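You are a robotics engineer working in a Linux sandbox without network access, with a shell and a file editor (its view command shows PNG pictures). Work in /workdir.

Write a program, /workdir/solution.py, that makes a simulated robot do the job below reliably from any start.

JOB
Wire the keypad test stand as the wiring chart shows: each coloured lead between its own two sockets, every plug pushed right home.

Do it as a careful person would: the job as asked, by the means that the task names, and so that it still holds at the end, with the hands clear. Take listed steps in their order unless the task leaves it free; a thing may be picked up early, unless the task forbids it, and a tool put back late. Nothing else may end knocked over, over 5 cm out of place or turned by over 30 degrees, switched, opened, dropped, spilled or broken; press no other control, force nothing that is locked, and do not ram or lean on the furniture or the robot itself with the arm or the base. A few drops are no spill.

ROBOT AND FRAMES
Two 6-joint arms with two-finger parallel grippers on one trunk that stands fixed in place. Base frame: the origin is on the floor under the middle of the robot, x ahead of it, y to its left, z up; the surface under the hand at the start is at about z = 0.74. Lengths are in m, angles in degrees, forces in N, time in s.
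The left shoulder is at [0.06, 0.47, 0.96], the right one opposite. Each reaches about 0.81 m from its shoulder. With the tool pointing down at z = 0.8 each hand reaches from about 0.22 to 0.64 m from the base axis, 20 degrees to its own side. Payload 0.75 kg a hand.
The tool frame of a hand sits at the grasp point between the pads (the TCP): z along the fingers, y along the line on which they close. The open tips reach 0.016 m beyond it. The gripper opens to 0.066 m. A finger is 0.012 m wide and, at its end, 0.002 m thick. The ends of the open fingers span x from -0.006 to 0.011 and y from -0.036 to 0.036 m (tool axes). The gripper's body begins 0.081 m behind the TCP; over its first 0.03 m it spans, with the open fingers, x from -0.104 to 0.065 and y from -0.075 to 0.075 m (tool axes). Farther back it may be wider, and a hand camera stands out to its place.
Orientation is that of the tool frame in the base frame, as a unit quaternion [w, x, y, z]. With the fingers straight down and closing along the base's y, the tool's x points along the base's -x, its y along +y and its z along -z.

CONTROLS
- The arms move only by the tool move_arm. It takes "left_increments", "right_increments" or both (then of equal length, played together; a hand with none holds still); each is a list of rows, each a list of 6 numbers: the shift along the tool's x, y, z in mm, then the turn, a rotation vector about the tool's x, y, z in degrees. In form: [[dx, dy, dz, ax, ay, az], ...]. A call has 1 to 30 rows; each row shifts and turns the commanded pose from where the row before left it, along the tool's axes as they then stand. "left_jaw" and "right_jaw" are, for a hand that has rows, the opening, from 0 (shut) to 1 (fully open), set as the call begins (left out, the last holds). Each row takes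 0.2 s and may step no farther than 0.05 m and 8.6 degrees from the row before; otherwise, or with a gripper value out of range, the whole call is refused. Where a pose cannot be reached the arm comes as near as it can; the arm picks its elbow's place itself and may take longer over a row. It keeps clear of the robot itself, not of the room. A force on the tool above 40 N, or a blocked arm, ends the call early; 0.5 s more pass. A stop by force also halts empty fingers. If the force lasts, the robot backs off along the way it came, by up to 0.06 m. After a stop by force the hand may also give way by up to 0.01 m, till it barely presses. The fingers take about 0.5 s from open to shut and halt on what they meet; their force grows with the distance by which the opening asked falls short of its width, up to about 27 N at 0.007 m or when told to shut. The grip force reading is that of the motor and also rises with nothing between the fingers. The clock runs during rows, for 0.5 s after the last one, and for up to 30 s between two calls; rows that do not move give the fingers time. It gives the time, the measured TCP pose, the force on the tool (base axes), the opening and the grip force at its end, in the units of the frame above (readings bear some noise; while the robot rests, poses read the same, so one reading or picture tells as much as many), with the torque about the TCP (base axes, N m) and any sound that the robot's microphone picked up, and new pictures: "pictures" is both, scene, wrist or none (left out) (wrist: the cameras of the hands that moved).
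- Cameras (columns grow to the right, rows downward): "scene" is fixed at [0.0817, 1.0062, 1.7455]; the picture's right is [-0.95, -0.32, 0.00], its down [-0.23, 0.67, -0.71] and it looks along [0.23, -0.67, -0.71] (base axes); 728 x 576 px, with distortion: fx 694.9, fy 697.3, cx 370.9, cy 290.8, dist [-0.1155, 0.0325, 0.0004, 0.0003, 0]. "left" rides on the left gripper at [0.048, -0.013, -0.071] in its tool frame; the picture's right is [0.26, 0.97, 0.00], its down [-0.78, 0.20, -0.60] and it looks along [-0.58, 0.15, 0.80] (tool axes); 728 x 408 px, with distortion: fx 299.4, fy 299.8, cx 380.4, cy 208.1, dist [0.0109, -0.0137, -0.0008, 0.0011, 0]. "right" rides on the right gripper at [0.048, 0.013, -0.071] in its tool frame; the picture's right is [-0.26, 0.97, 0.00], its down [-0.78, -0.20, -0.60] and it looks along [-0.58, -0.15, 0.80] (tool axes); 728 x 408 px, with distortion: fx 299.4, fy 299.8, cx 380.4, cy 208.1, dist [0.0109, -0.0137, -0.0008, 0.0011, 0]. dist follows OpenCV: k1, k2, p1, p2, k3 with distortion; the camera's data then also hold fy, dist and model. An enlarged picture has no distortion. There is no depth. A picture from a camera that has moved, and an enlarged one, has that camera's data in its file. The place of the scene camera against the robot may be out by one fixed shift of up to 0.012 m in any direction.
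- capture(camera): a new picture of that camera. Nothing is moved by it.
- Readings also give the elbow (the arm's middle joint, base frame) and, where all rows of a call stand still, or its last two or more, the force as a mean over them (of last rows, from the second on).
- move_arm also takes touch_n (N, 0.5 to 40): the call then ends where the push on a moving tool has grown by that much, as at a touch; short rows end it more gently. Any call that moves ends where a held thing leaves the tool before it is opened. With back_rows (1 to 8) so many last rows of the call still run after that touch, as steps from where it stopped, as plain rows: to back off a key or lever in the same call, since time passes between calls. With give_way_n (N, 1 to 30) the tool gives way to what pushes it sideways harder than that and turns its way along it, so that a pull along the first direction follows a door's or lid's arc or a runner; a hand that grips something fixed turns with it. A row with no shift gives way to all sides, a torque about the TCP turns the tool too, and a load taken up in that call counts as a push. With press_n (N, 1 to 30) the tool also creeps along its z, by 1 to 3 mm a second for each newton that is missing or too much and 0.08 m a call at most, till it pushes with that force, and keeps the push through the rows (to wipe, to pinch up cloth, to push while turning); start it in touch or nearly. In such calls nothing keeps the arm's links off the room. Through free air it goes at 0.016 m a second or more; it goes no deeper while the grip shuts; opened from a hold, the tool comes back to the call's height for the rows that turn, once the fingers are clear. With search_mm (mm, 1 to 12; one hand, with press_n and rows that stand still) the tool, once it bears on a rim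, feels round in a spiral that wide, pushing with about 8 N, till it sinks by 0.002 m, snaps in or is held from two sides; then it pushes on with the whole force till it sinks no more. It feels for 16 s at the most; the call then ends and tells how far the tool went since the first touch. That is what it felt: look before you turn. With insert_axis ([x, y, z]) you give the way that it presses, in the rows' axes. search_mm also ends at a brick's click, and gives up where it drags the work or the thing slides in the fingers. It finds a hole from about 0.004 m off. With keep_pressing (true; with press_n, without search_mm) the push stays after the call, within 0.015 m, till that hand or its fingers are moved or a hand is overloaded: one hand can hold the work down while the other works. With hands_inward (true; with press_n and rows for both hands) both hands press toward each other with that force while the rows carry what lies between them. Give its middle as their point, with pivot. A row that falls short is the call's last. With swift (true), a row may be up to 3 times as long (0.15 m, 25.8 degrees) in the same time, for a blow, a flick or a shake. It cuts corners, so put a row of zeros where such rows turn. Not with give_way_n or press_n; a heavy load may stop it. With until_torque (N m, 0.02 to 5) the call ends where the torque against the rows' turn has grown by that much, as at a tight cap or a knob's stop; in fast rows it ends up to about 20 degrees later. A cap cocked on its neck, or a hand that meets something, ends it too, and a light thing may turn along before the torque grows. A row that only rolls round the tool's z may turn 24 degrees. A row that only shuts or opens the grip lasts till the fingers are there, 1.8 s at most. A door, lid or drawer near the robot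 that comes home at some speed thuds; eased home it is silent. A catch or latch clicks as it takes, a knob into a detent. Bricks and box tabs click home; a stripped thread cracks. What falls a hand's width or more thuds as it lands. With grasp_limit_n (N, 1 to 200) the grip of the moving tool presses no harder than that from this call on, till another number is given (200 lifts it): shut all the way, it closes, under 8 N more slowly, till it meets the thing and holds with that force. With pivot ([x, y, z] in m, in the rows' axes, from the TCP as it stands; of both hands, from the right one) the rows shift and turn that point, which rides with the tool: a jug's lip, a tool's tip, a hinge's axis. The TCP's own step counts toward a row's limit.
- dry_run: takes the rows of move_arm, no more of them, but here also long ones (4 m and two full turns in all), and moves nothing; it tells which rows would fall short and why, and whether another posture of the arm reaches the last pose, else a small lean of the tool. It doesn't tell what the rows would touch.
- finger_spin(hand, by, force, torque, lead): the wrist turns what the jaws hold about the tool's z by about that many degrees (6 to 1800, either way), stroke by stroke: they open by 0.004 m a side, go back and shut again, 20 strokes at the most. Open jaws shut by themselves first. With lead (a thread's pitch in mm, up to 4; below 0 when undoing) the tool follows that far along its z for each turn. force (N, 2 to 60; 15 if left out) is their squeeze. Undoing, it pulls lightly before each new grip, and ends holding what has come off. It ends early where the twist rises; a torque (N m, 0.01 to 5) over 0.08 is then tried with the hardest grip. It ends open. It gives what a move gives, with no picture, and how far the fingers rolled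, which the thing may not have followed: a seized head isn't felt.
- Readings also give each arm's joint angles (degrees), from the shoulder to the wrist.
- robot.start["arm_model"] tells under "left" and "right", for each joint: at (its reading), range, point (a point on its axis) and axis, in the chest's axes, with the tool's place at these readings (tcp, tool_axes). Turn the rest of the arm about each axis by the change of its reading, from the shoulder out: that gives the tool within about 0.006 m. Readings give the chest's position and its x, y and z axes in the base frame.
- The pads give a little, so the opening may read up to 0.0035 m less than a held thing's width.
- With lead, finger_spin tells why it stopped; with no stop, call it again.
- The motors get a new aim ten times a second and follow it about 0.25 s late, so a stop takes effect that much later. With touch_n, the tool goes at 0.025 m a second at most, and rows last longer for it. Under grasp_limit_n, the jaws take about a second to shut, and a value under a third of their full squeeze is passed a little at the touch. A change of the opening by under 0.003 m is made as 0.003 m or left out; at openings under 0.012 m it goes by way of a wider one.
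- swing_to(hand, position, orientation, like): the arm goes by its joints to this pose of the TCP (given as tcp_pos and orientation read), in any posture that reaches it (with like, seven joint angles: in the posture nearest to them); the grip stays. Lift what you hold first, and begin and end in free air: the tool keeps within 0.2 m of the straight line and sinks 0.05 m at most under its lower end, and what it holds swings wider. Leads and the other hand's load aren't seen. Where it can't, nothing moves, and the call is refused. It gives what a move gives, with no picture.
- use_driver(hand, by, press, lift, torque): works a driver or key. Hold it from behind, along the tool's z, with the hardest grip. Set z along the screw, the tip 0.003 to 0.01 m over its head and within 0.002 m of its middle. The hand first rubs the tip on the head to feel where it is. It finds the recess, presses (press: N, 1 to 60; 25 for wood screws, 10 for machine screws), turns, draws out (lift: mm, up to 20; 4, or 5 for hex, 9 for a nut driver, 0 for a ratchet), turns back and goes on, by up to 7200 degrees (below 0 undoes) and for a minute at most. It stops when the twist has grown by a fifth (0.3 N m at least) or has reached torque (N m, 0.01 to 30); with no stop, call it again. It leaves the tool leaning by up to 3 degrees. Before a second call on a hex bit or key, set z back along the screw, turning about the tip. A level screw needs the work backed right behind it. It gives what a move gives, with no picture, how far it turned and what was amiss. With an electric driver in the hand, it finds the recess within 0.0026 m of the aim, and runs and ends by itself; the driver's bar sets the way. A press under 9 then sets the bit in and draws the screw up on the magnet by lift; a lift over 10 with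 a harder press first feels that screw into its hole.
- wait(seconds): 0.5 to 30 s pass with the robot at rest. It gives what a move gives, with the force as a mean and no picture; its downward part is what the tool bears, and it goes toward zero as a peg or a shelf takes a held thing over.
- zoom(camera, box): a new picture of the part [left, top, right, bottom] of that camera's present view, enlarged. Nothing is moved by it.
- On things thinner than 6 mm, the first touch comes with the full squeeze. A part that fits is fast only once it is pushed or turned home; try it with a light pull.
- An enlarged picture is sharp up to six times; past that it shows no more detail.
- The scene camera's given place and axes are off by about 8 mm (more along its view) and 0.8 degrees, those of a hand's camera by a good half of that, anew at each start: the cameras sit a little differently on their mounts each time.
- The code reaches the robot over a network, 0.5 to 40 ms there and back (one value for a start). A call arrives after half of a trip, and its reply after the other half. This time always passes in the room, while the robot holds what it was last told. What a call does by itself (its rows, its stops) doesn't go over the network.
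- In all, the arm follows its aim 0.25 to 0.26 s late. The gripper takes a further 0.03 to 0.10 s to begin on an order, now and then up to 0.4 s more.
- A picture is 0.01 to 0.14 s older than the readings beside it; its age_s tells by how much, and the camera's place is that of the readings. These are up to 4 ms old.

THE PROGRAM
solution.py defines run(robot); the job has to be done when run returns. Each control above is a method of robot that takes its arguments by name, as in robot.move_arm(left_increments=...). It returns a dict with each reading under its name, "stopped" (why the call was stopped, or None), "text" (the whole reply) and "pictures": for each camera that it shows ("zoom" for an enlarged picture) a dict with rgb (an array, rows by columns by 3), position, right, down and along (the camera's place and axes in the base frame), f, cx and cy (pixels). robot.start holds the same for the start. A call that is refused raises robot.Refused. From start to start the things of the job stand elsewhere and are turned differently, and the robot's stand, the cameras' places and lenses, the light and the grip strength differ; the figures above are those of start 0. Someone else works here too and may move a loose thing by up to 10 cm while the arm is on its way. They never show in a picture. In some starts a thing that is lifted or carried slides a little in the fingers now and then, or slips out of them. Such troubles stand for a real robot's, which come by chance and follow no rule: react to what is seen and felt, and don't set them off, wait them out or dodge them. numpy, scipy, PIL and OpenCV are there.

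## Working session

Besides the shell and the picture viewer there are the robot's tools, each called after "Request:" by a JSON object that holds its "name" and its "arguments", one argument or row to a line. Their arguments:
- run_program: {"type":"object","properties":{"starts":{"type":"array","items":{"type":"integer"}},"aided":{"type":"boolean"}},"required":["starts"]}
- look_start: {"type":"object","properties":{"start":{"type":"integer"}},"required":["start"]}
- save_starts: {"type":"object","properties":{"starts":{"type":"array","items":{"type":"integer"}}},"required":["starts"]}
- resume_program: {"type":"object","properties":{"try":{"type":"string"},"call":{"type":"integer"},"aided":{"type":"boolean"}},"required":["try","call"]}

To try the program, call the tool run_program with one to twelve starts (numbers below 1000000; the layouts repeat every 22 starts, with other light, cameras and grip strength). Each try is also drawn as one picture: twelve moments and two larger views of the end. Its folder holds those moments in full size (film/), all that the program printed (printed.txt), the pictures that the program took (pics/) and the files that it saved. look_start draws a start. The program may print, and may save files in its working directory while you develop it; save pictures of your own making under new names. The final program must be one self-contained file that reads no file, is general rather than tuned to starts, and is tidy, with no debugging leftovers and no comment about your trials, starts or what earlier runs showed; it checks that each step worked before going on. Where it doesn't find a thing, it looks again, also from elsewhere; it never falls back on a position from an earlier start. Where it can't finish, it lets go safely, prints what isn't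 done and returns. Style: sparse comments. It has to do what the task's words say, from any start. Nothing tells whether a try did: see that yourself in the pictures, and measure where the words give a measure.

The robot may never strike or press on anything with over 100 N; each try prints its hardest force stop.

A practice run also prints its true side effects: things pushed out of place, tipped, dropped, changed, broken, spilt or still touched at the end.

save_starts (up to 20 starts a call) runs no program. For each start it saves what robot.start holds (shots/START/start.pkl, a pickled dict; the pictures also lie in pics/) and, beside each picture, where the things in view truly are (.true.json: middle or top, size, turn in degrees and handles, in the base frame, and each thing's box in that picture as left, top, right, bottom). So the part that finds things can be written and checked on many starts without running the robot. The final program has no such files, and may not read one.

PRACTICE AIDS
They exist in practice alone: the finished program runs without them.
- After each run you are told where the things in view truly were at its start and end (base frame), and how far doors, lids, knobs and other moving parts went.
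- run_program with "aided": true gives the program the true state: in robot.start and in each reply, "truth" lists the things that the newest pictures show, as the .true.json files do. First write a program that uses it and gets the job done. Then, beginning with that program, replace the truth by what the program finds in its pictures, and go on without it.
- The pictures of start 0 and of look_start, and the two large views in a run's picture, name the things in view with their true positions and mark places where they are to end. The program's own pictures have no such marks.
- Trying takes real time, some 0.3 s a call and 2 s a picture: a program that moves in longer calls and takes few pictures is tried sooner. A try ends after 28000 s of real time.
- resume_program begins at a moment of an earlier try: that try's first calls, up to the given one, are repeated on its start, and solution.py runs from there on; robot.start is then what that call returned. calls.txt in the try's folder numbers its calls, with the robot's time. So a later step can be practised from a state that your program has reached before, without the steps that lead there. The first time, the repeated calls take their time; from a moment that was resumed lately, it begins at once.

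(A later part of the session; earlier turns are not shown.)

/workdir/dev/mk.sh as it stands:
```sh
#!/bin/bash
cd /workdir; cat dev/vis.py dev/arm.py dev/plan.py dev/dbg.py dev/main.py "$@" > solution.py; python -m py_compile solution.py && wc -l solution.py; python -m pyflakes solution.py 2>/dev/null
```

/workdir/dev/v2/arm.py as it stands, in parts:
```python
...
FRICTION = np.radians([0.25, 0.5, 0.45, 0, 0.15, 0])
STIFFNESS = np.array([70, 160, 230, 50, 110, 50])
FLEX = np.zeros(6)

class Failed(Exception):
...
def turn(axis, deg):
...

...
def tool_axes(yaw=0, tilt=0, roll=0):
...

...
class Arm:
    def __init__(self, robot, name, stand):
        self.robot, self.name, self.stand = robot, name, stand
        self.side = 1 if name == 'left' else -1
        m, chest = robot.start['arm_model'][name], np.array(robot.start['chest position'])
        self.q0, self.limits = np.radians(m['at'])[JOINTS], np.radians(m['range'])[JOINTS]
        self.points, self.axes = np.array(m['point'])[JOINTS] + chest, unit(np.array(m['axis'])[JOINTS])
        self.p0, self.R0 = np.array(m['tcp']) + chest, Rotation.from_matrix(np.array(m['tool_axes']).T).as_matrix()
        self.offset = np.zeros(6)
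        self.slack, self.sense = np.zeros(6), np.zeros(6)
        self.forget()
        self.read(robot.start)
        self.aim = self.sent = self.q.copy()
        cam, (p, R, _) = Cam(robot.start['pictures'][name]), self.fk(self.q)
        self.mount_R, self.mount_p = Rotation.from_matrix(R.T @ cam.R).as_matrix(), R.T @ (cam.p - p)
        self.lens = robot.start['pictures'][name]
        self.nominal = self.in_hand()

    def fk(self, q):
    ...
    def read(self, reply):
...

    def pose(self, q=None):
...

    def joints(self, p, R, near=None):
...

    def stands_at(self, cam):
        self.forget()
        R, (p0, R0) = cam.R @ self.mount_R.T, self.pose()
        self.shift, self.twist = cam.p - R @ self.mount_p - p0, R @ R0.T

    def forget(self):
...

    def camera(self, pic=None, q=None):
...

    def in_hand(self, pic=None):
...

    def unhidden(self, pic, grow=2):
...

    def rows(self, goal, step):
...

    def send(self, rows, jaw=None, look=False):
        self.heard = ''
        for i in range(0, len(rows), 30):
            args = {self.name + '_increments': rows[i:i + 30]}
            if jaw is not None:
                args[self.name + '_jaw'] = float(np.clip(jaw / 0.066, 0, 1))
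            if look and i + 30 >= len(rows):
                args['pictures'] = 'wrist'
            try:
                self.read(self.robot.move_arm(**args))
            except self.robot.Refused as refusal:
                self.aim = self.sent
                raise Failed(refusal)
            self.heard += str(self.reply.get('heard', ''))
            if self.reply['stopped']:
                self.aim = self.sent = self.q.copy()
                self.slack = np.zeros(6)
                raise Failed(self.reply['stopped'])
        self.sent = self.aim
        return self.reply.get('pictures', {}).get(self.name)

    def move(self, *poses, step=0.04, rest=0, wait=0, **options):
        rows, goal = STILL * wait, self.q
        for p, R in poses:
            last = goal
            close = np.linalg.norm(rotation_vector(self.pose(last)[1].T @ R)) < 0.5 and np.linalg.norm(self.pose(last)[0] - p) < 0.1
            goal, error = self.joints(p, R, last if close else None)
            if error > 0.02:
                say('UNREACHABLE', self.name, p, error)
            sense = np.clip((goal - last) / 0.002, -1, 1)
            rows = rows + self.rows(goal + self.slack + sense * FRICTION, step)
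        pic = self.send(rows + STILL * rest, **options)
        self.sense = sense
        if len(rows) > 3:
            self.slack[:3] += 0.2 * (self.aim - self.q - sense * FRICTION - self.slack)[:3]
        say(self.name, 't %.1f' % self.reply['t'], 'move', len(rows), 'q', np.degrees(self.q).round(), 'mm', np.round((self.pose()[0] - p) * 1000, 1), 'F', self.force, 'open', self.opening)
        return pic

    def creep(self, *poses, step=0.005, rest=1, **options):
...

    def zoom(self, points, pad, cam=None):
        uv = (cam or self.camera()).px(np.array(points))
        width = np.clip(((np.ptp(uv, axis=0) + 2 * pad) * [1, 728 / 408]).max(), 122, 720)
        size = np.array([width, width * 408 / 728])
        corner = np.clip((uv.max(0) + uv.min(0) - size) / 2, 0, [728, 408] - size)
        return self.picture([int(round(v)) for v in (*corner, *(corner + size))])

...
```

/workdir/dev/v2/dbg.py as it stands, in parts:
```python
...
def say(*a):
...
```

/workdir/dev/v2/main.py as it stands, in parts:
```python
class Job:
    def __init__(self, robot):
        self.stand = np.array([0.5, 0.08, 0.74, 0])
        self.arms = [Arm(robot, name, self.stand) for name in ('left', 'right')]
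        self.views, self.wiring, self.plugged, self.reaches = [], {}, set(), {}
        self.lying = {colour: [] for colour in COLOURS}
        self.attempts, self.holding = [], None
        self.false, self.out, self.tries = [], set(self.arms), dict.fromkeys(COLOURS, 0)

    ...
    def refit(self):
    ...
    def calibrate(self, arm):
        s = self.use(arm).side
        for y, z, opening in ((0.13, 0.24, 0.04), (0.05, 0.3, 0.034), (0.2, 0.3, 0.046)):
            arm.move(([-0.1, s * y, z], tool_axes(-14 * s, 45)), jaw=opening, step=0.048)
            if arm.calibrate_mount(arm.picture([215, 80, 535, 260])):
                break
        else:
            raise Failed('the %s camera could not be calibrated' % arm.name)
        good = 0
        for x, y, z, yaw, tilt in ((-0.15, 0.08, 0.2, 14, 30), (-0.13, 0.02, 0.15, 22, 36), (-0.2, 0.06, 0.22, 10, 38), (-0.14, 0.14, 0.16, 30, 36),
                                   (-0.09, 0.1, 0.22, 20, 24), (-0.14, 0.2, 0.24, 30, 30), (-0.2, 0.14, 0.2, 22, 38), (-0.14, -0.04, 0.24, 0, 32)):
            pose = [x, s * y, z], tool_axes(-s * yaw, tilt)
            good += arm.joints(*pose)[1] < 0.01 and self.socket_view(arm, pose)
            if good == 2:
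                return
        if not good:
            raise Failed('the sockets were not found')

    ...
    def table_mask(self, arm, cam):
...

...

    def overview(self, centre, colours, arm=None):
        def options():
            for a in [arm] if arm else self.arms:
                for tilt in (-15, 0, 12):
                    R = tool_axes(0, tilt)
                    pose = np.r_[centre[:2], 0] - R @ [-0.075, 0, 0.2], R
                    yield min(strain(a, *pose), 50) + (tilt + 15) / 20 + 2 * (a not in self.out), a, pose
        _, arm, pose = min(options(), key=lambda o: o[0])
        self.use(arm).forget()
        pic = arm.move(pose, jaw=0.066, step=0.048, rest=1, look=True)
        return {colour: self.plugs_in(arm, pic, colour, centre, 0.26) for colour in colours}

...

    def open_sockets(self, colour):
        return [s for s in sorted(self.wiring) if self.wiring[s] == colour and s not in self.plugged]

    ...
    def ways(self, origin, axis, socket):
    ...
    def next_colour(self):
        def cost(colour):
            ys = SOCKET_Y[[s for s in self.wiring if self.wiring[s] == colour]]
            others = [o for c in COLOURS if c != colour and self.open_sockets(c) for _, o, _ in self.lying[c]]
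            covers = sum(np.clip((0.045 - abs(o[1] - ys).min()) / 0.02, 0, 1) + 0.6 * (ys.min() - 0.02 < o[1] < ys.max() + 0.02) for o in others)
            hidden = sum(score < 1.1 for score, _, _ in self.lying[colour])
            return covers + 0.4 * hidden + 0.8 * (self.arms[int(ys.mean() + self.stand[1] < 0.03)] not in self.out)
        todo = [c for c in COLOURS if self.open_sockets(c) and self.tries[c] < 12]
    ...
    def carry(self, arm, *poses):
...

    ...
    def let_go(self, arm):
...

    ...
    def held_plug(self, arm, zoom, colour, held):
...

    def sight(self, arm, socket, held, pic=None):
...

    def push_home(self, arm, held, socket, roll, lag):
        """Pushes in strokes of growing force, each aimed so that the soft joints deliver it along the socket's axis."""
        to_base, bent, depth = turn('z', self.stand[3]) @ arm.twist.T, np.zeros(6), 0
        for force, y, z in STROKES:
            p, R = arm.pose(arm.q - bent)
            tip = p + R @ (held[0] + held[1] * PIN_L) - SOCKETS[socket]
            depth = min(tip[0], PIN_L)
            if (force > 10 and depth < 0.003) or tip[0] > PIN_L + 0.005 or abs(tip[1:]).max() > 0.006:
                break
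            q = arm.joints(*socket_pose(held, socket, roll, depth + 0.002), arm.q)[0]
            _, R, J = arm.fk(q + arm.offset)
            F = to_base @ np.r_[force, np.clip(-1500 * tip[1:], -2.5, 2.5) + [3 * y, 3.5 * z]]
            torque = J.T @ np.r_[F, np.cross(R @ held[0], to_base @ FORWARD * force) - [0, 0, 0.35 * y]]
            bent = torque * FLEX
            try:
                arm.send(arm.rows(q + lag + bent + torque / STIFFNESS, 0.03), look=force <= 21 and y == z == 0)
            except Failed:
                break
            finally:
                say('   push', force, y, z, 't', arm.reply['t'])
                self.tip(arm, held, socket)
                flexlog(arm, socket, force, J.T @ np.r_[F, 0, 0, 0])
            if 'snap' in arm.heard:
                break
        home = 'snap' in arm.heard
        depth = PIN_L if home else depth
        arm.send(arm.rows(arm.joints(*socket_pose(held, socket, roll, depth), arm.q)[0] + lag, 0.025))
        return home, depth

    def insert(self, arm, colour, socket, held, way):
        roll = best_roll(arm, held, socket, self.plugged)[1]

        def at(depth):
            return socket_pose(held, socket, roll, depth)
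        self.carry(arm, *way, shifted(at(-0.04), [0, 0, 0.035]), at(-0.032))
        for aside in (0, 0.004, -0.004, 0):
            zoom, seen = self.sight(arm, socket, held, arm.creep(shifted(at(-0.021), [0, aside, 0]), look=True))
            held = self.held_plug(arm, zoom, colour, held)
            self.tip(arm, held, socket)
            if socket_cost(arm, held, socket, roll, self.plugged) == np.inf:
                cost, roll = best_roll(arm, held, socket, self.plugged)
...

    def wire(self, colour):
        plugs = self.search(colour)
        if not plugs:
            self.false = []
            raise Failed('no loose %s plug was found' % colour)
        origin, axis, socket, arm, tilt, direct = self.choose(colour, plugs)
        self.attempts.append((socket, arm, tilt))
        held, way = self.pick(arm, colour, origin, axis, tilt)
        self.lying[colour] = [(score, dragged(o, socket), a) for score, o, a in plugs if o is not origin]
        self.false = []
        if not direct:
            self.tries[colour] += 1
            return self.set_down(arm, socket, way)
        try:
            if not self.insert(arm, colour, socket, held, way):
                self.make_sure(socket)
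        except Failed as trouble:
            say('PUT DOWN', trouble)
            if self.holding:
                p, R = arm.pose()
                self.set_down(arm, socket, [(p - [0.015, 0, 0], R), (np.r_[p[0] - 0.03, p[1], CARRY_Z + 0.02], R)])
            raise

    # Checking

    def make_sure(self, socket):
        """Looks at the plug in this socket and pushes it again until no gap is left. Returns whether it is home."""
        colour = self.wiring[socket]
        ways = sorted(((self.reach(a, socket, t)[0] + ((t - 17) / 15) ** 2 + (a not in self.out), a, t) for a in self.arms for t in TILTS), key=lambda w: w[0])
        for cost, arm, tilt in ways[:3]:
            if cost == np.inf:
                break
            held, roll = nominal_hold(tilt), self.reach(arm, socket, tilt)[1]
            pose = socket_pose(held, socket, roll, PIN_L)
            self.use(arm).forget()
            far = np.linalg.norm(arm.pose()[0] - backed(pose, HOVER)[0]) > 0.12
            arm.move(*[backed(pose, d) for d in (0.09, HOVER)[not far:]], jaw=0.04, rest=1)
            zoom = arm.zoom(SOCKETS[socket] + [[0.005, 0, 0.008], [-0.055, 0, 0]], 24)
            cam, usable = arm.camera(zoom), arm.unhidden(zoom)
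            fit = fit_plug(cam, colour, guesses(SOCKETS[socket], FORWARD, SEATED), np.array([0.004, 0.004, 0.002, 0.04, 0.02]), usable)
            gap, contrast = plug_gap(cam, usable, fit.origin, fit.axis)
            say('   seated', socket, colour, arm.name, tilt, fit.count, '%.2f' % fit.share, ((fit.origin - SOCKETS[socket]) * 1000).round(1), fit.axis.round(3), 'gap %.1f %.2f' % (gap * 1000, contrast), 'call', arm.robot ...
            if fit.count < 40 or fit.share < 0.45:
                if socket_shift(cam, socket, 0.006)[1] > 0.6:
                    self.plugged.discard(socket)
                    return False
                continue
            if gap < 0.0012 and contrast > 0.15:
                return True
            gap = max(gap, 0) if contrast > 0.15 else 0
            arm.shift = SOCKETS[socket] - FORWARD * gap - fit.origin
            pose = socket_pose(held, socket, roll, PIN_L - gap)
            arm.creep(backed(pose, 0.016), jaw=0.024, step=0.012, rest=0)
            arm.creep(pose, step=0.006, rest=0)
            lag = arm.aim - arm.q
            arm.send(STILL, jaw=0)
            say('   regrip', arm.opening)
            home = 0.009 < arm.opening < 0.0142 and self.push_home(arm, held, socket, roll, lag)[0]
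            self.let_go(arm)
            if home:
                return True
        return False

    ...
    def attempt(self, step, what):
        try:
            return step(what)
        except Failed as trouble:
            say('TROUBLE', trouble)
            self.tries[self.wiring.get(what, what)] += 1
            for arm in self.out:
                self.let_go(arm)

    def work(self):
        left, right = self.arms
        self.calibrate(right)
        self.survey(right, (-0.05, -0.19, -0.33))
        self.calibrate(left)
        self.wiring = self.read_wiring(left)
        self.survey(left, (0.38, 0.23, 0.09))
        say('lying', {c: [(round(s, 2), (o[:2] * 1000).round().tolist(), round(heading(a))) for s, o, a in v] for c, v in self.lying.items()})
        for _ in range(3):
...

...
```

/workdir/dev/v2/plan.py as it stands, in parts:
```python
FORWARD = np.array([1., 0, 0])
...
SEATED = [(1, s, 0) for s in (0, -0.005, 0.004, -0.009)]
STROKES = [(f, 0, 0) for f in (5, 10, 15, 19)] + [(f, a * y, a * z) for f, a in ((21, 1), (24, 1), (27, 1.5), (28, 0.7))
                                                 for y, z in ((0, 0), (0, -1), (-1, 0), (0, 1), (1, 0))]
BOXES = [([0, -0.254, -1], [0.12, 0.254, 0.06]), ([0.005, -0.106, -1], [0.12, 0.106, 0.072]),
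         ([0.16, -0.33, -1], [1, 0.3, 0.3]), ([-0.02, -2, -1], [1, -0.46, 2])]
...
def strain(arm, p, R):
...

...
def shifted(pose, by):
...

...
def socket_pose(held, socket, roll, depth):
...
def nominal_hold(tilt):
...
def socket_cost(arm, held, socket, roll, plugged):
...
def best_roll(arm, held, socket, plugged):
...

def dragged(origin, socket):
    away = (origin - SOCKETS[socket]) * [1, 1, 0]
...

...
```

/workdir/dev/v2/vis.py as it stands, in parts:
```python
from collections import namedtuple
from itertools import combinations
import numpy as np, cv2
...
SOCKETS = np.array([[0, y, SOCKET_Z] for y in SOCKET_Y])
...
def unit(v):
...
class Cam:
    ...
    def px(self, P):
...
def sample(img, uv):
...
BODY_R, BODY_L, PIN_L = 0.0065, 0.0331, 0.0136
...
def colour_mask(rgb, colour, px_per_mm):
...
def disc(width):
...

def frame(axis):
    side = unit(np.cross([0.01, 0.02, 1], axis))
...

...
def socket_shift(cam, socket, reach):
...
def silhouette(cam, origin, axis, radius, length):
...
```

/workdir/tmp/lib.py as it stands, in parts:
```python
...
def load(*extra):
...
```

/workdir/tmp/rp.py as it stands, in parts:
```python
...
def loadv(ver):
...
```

View /workdir/tmp/o.png

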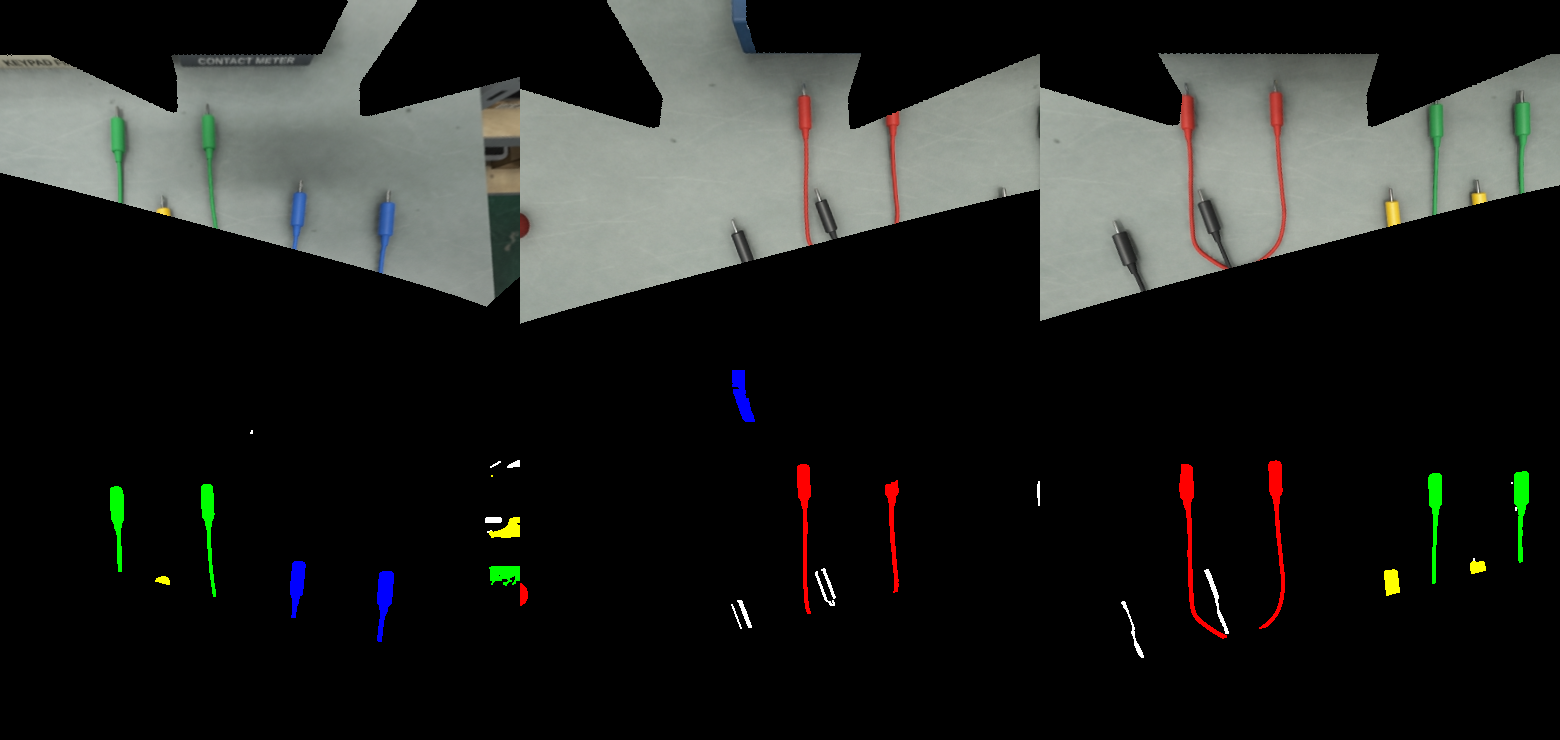

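```bash
cd /workdir; python - <<'E'
import re
def sub(f,a,b,n=1):
    s=open(f).read(); assert s.count(a)>=1,(f,a); assert n!=1 or s.count(a)==1,(f,a,s.count(a)); open(f,'w').write(s.replace(a,b))
A,M,P,V='dev/arm.py','dev/main.py','dev/plan.py','dev/vis.py'
sub(A,"FLEX = np.zeros(6)\n","")
sub(A,"""        self.slack, self.sense = np.zeros(6), np.zeros(6)
        self.forget()""","""        self.slack, self.sense, self.heard = np.zeros(6), np.zeros(6), ''
        self.forget()""")
sub(A,"""look=False):
        self.heard = ''
""","""look=False):
""")
sub(A,"""            goal, error = self.joints(p, R, last if close else None)
            if error > 0.02:
                say('UNREACHABLE', self.name, p, error)
""","""            goal = self.nearest(p, R, last if close else None)
""")
sub(A,"""    def stands_at(self, cam):""","""    def nearest(self, p, R, near):
        inward = unit((self.points[0] - self.stand[:3] - p) * [1, 1, 0])
        for back in np.arange(0, 0.3, 0.01):
            q, error = self.joints(p + inward * back, R, near)
            if error < 1e-3 and q[2] > np.radians(21):
                back and say('PULLED IN', self.name, p, back)
                return q
        raise Failed('a place is out of reach')

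    def stands_at(self, cam):""")
sub(A,"""        if len(rows) > 3:
            self.slack[:3] += 0.2 * (self.aim - self.q - sense * FRICTION - self.slack)[:3]
""","""        change = (self.aim - self.q - sense * FRICTION - self.slack)[:3]
        if len(rows) > 3 and abs(change).max() < 0.05 and abs(self.force).max() < 9:
            self.slack[:3] += 0.2 * change
""")
sub(A,"""    def zoom(self, points""","""    def shove(self, goal):
        \"\"\"Aims beyond what the hand bears on. A stop only takes the load off, so it is made once more.\"\"\"
        for _ in range(2):
            try:
                return self.send(self.rows(goal, 0.045))
            except Failed as stop:
                if 'blocked' not in str(stop) or 'snap' in self.heard:
                    return

    def zoom(self, points""")
sub(P,"""STROKES = [(f, 0, 0) for f in (5, 10, 15, 19)] + [(f, a * y, a * z) for f, a in ((21, 1), (24, 1), (27, 1.5), (28, 0.7))
                                                 for y, z in ((0, 0), (0, -1), (-1, 0), (0, 1), (1, 0))]
""","""STROKES = [(5, 0, 0), (10, 0, 0), (15, 0, 0), (19, 0, 0), (21, 0, 0), (22, 0, -3), (24, 0, 0), (24, 0, -5), (24, 0, 3),
           (26, 0, -3), (26, -4, 0), (26, 4, 0), (28, 0, -2), (28, 0, 2)]
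AIMS = np.array([[0, 0, 0], [0, 0, 0], [0, 0, 0.8], [0, 0, -0.8], [0, 0.7, 0.4], [0, -0.7, 0.4]]) * 0.001
""")
sub(P,"""def dragged(""","""def peephole(arm, held, socket, pose):
    \"\"\"The pose near this one from which the camera sees the socket past the fingers and the plug.\"\"\"
    cam, free = arm.in_hand(), arm.unhidden(arm.lens).astype(np.uint8)
    cv2.fillConvexPoly(free, silhouette(cam, *held, BODY_R, BODY_L), 0)
    offsets = np.array([[0, y, z] for y in range(-14, 15) for z in range(9)]) * 0.001
    room = sample(cv2.distanceTransform(free, cv2.DIST_L2, 5), cam.px((SOCKETS[socket] - pose[0] - offsets) @ pose[1]))
    return shifted(pose, offsets[np.argmax(np.minimum(np.nan_to_num(room), 22) - 500 * np.linalg.norm(offsets, axis=1))])

def dragged(""")
sub(V,"""def frame(axis):""","""def lower_lead(rgb, usable, pair):
    \"\"\"Where two leads cross, the lower one is cut into more pieces.\"\"\"
    masks = [cv2.morphologyEx(((colour_mask(rgb, c, 0.6) > 0.6) * usable).astype(np.uint8), cv2.MORPH_OPEN, disc(2)) for c in pair]
    pieces = []
    for mask, other in (masks, masks[::-1]):
        _, labels, stats, _ = cv2.connectedComponentsWithStats(mask)
        pieces.append(sum(k > 0 and stats[k, 4] > 60 for k in np.unique(labels[cv2.dilate(other, disc(7)) > 0])))
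    say('   pieces', pair, pieces)
    return pair[np.argmax(pieces)] if pieces[0] != pieces[1] else None

def frame(axis):""")
sub(M,"self.attempts, self.holding = [], None","self.attempts, self.holding, self.under = [], None, set()")
sub(M,"good += arm.joints(*pose)[1] < 0.01 and","good += strain(arm, *pose) < np.inf and")
sub(M,"""    def overview(self, centre, colours, arm=None):
        def options():
            for a in [arm] if arm else self.arms:
                for tilt in (-15, 0, 12):""","""    def look_down(self, centre, arm=None):
        def options():
            for a in [arm] if arm else self.arms:
                for tilt in (0, -15, 12, 24):""")
sub(M,"""        pic = arm.move(pose, jaw=0.066, step=0.048, rest=1, look=True)
        return {colour""","""        return arm, arm.move(pose, jaw=0.066, step=0.048, rest=1, look=True)

    def overview(self, centre, colours, arm=None):
        arm, pic = self.look_down(centre, arm)
        return {colour""")
sub(M,"yield min(strain(a, *pose), 50) + (tilt + 15) / 20 + 2 * (a not in self.out), a, pose","yield min(strain(a, *pose), 50 - tilt) + (tilt + 15) / 20 + 2 * (a not in self.out), a, pose")
sub(M,"""    def open_sockets(self, colour):""","""    def find_crossings(self):
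        bends = {c: np.mean([origin - axis * 0.13 for _, origin, axis in plugs], 0) for c, plugs in self.lying.items() if plugs}
        for a, b in combinations(bends, 2):
            if (abs(bends[a] - bends[b]) < [0.15, 0.11, 1]).all():
                arm, pic = self.look_down([max(bends[a][0], bends[b][0]) - 0.015, (bends[a][1] + bends[b][1]) / 2])
                lower = lower_lead(pic['rgb'], self.table_mask(arm, arm.camera(pic)), (a, b))
                say('crossing', a, b, 'lower', lower, 'call', arm.robot.n)
                if lower:
                    self.under.add((lower, a if lower == b else b))

    def open_sockets(self, colour):""")
sub(M,"""            return covers + 0.4 * hidden +""","""            buried = any(lower == colour and self.open_sockets(upper) for lower, upper in self.under)
            return 6 * buried + covers + 0.4 * hidden +""")
sub(M,"""        say('lying', {c:""","""        self.find_crossings()
        say('lying', {c:""")
s=open(M).read()
a=s.index("    def push_home("); b=s.index("    def wire(self, colour):")
s=s[:a]+'''    def push_home(self, arm, held, socket, roll, lag):
        """Pushes in strokes of growing force, each aimed so that the soft joints deliver it along the socket's axis."""
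        to_base, trim, arm.heard = turn('z', self.stand[3]) @ arm.twist.T, np.array([0, -2.]), ''
        tip = self.tip(arm, held, socket)
        for force, y, z in STROKES:
            on_rim = tip[0] < 0.003 and force > (10 if arm.force[0] < -12 else 15)
            if on_rim or 'snap' in arm.heard or tip[0] > PIN_L + 0.005 or abs(tip[1:]).max() > 0.006:
                break
            q = arm.joints(*socket_pose(held, socket, roll, min(tip[0], PIN_L) + 0.002), arm.q)[0]
            _, R, J = arm.fk(q + arm.offset)
            aside = np.clip(-1500 * tip[1:], -3, 3) + [y, z]
            wrench = np.r_[to_base @ np.r_[force, aside + trim], np.cross(R @ held[0], to_base @ FORWARD * force) - [0, 0, 0.09 * y]]
            arm.shove(q + lag + J.T @ wrench / STIFFNESS)
            say('   push', force, y, z, 't', arm.reply['t'], trim)
            if not arm.reply['stopped']:
                trim = np.clip(trim + 0.6 * (arm.force[1:] + aside - [1.5 * arm.side, 0]), -8, 8)
            tip = self.tip(arm, held, socket)
        depth = min(tip[0], PIN_L)
        arm.shove(arm.joints(*socket_pose(held, socket, roll, depth), arm.q)[0] + lag)
        return 'snap' in arm.heard, depth

    def bring(self, arm, way, pose):
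        arrival = [shifted(pose, [-0.008, 0, 0.035]), pose]
        self.carry(arm, *way, *arrival)
        for height in (0.1, 0.14, None):
            p, R = arm.pose()
            behind = (p - pose[0]) * [0, 1, 0]
            if abs(behind[1]) < 0.013:
                return
            say('SNAG', behind, arm.force)
            if not height:
                raise Failed('the lead is caught')
            # A loop that hangs on the plug slides off its tail once the plug is ahead of the loop's sockets.
            slack = unit(behind) * 0.07
            self.carry(arm, *[shifted(pose, by) for by in (slack + [-0.02, 0, 0.04], slack + [0, 0, height], slack + [0.07, 0, height],
                                                           [0.07, 0, height] - slack / 3, [0, 0, height])], *arrival)

    def insert(self, arm, colour, socket, held, way):
        roll, misses = best_roll(arm, held, socket, self.plugged)[1], 0

        def at(depth):
            return shifted(socket_pose(held, socket, roll, depth), AIMS[misses])
        self.bring(arm, way, at(-0.032))
        for aside in (0, 0, 0.004, -0.004, 0, 0.007):
            pic = arm.creep(shifted(peephole(arm, held, socket, at(-0.021)), [0, aside, 0]), look=True)
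            zoom, seen = self.sight(arm, socket, held, pic)
            held = self.held_plug(arm, zoom, colour, held)
            say('   first', self.tip(arm, held, socket))
            if socket_cost(arm, held, socket, roll, self.plugged) == np.inf:
                cost, roll = best_roll(arm, held, socket, self.plugged)
                if cost == np.inf:
                    raise Failed('the %s plug cannot be put in as it is held' % colour)
                arm.move(at(-0.032), step=0.008)
            elif seen:
                arm.creep(at(-0.009))
                held = self.held_plug(arm, self.sight(arm, socket, held)[0], colour, held)
                for depth in (-0.004, -0.0025, -0.0018, -0.0012):
                    arm.creep(at(depth), step=0.004, rest=0)
                    if abs(self.tip(arm, held, socket) - AIMS[misses])[1:].max() < 0.0007 and depth > -0.003:
                        break
                lag = arm.aim - arm.q
                arm.creep(at(0.0035), step=0.003, rest=0)
                home, depth = self.push_home(arm, held, socket, roll, lag)
                if depth > 0.006:
                    self.plugged.add(socket)
                    self.let_go(arm)
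                    self.refit()
                    return home
                say('MISS')
                misses = (misses + 1) % len(AIMS)
                self.carry(arm, shifted(at(-0.012), [0, 0, 0.003]), shifted(at(-0.032), [0, 0, 0.004]))
        raise Failed('the %s plug would not go into its socket' % colour)

'''+s[b:]
open(M,'w').write(s)
sub(M,"""        if not plugs:
            self.false = []
""","""        if not plugs:
            self.false = []
            for socket in self.open_sockets(colour):
                self.make_sure(socket)
""")
sub(M,"""        for cost, arm, tilt in ways[:3]:
            if cost == np.inf:
                break""","""        self.plugged.discard(socket)
        for cost, arm, tilt in ways[:4]:
            if cost == np.inf:
                break""")
sub(M,"""                if socket_shift(cam, socket, 0.006)[1] > 0.6:
                    self.plugged.discard(socket)
                    return False
                continue
""","""                if socket_shift(cam, socket, 0.006)[1] > 0.6:
                    self.plugged.discard(socket)
                    return False
                continue
            self.plugged.add(socket)
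""")
E
grep -n "flexlog\|FLEX" dev/*.py | head; bash dev/mk.sh
```

```text
dev/dbg.py:21:FLEXLOG = []
dev/dbg.py:22:def flexlog(arm, socket, force, torque):
dev/dbg.py:25:        FLEXLOG.append(dict(n=arm.robot.n, arm=arm.name, socket=socket, force=force, torque=torque, q=arm.q, R=c.R, p=c.p, F=arm.force, opening=arm.opening, mount=(arm.mount_R, arm.mount_p),
dev/dbg.py:27:        pickle.dump(FLEXLOG, open('flex.pkl', 'wb'))
1273 solution.py
```

```bash
cd /workdir; python - <<'E'
def sub(f,a,b,n=1):
    s=open(f).read(); assert s.count(a)>=1,(f,a); assert n!=1 or s.count(a)==1,(f,a,s.count(a)); open(f,'w').write(s.replace(a,b))
A,M,P,V='dev/arm.py','dev/main.py','dev/plan.py','dev/vis.py'
sub(M,"""        self.plugged.discard(socket)
        for cost, arm, tilt in ways[:4]:""","""        for cost, arm, tilt in ways[:4]:""")
sub(M,"""                    self.plugged.discard(socket)
                    return False""","""                    self.plugged.discard(socket)
                    self.firm.discard(socket)
                    return False""")
sub(M,"self.attempts, self.holding, self.under = [], None, set()","self.attempts, self.holding, self.under, self.firm = [], None, set(), set()")
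sub(M,"""            if gap < 0.0012 and contrast > 0.15:
                return True
            gap = max(gap, 0) if contrast > 0.15 else 0
""","""            gap = max(gap, 0) if contrast > 0.15 else 0
            if gap < 0.0012 and socket in self.firm:
                return True
""")
sub(M,"""            home = 0.009 < arm.opening < 0.0142 and self.push_home(arm, held, socket, roll, lag)[0]
            self.let_go(arm)
            if home:
                return True
""","""            self.firm.discard(socket)
            if 0.009 < arm.opening < 0.0142:
                self.push_home(arm, held, socket, roll, lag)
                if gap < 0.0012:
                    self.firm.add(socket)
            self.let_go(arm)
            if socket in self.firm:
                return True
""")
sub(M,"""        return 'snap' in arm.heard, depth
""","""        if 'snap' in arm.heard and depth > 0.006:
            self.firm.add(socket)
        return depth
""")
sub(M,"""                home, depth = self.push_home(arm, held, socket, roll, lag)
                if depth > 0.006:
                    self.plugged.add(socket)
                    self.let_go(arm)
                    self.refit()
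                    return home
""","""                if self.push_home(arm, held, socket, roll, lag) > 0.006:
                    self.plugged.add(socket)
                    self.let_go(arm)
                    return self.refit()
""")
sub(M,"""            if not self.insert(arm, colour, socket, held, way):
                self.make_sure(socket)
        except""","""            self.insert(arm, colour, socket, held, way)
        except""")
sub(M,"""CARRY_Z + 0.02], R)])
            raise
""","""CARRY_Z + 0.02], R)])
            raise
        if socket not in self.firm:
            self.make_sure(socket)
""")
sub(M,"""            for arm in self.out:
                self.let_go(arm)
""","""            self.get_clear()

    def get_clear(self):
        for arm in self.out:
            for _ in range(2):
                with suppress(Failed):
                    self.let_go(arm)
                    break
""")
sub(V,"from itertools import","from contextlib import suppress\nfrom itertools import")
s=open('dev/dbg.py').read(); open('dev/dbg.py','w').write(s[:s.index('FLEXLOG = []')])
E
bash dev/mk.sh; cat > tmp/t2.py <<'E'
import sys; sys.path.insert(0,'/workdir/tmp')
from rp import *
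g=loadv(''); g['say']=print; globals().update({k:v for k,v in g.items() if not k.startswith('__')})
class R: start=pickle.load(open('/workdir/shots/15/start.pkl','rb'))
for stand in ([0.556,0.135,0.74,0],[0.456,0.035,0.74,0]):
  for name in ('left','right'):
    arm=Arm(R,name,np.array(stand)); s=arm.side; arm.opening=0.0115
    print(stand,name,[round(float(strain(arm,[x,s*y,z],tool_axes(-s*yaw,tilt))),1) for x, y, z, yaw, tilt in ((-0.15, 0.08, 0.2, 14, 30), (-0.13, 0.02, 0.15, 22, 36), (-0.2, 0.06, 0.22, 10, 38), (-0.14, 0.14, 0.16, 30, 36),
                                   (-0.09, 0.1, 0.22, 20, 24), (-0.14, 0.2, 0.24, 30, 30), (-0.2, 0.14, 0.2, 22, 38), (-0.14, -0.04, 0.24, 0, 32))])
    m=arm.mount_p.copy()
    for dy in (-0.004,0,0.004):
        arm.mount_p=m+[0,-s*dy,0]; o=[]
        for tilt,roll in ((10,0),(20,0),(30,0),(20,-20*s)):
            held=nominal_hold(tilt); pose=socket_pose(held,5,roll,-0.021); o.append(((peephole(arm,held,5,pose)[0]-pose[0])*1000).round()[1:].tolist())
        print('  ',dy,o)
    for y in (0.38,0.23,0.09) if s>0 else (-0.05,-0.19,-0.33):
        print('  survey',y,[round(float(strain(arm,np.r_[-0.08,y,0]-tool_axes(0,t)@[-0.075,0,0.2],tool_axes(0,t))),1) for t in (0,-15,12,24)],end='')
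    print()
E
python tmp/t2.py
```

```text
1278 solution.py
[0.556, 0.135, 0.74, 0] left [0.0, 0.4, 0.0, 1.2, 0.0, 0.0, 0.4, 0.0]
   -0.004 [[-2.0, 0.0], [-3.0, 0.0], [-2.0, 0.0], [-3.0, 1.0]]
   0 [[-4.0, 0.0], [-6.0, 0.0], [-4.0, 0.0], [-6.0, 0.0]]
   0.004 [[-11.0, 0.0], [-11.0, 0.0], [-12.0, 0.0], [-11.0, 3.0]]
  survey 0.38 [0.0, 0.0, 0.0, 0.0]  survey 0.23 [0.0, 0.0, 0.0, 0.0]  survey 0.09 [0.0, 0.0, 0.0, 0.0]
[0.556, 0.135, 0.74, 0] right [0.0, inf, 0.0, 0.0, inf, 0.0, 0.0, inf]
   -0.004 [[3.0, 0.0], [4.0, 0.0], [2.0, 0.0], [4.0, 0.0]]
   0 [[5.0, 0.0], [7.0, 0.0], [5.0, 0.0], [6.0, 3.0]]
   0.004 [[13.0, 0.0], [13.0, 0.0], [12.0, 0.0], [13.0, 2.0]]
  survey -0.05 [inf, inf, inf, 1.4]  survey -0.19 [0.0, inf, 0.0, 0.0]  survey -0.33 [0.0, 0.0, 0.0, 0.0]
[0.456, 0.035, 0.74, 0] left [0.0, 0.0, 0.0, 0.8, 0.0, 0.0, 0.0, 0.0]
   -0.004 [[-2.0, 0.0], [-3.0, 0.0], [-2.0, 0.0], [-3.0, 1.0]]
   0 [[-4.0, 0.0], [-6.0, 0.0], [-4.0, 0.0], [-6.0, 0.0]]
   0.004 [[-11.0, 0.0], [-11.0, 0.0], [-12.0, 0.0], [-11.0, 3.0]]
  survey 0.38 [0.0, 0.0, 0.0, 0.0]  survey 0.23 [0.0, 0.0, 0.0, 0.0]  survey 0.09 [0.0, 0.0, 0.0, 0.0]
[0.456, 0.035, 0.74, 0] right [0.0, 0.0, 0.0, 0.3, 0.0, 0.0, 0.0, 0.8]
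   -0.004 [[3.0, 0.0], [4.0, 0.0], [2.0, 0.0], [4.0, 0.0]]
   0 [[5.0, 0.0], [7.0, 0.0], [5.0, 0.0], [6.0, 3.0]]
   0.004 [[13.0, 0.0], [13.0, 0.0], [12.0, 0.0], [13.0, 2.0]]
  survey -0.05 [0.0, 2.0, 0.0, 0.0]  survey -0.19 [0.0, 0.0, 0.0, 0.0]  survey -0.33 [0.0, 0.0, 0.0, 0.0]
```

```bash
cd /workdir; python - <<'E'
def sub(f,a,b,n=1):
    s=open(f).read(); assert s.count(a)==1,(f,a,s.count(a)); open(f,'w').write(s.replace(a,b))
M='dev/main.py'
sub(M,"""                if gap < 0.0012:
                    self.firm.add(socket)""","""                if gap < 0.0012 and contrast > 0.15:
                    self.firm.add(socket)""")
E
bash dev/mk.sh; mkdir -p dev/v3; cp dev/{vis,arm,plan,dbg,main}.py dev/v3/; cat tmp/sum.py
```

```text
1278 solution.py
import re,sys,glob
for run in sys.argv[1:]:
  for d in sorted(glob.glob(f'/workdir/runs/{run}*')):
    L=open(d+'/say.txt').read().split('\n'); out=[]; cur=''; n=0; last=''
    def flush():
        global cur,n
        if cur: out.append(cur+(f' p{last}x{n}' if n else ''))
        cur='';n=0
    for i,l in enumerate(L):
        if l.startswith('====='):
            flush(); w=l.split(); cur=(w[1][:3]+''.join(re.findall(r'\d+',l.split('call')[0])))+'#'+w[-1]+'/L%d'%(i+1)
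        elif l.startswith('   push'): n+=1; last=l.split()[1]
        elif l.startswith('   pick') and 'ahead 0.000' not in l: cur+=' slide'+l.split('ahead')[1].split()[0].replace('0.0','')
        elif l.startswith('   set down'): cur+=' SET'
        elif l.startswith('   regrip'): cur+=' REGRIP'
        elif l.startswith('TROUBLE'): cur+=' !!'+' '.join(l.split()[1:]).replace('the ','').replace('plug ','')[:44]
        elif l.startswith('UNREACH'): cur+=' UNREACH'
        elif 'stopped in' in l: cur+=' STOP('+l.split('hand): ')[1][:18]+')'
        elif l.startswith(('DONE','Exception')) or 'Error' in l: flush(); out.append(l[:150])
    flush(); print(d.split('/')[-1],' | '.join(out),'\n')
```

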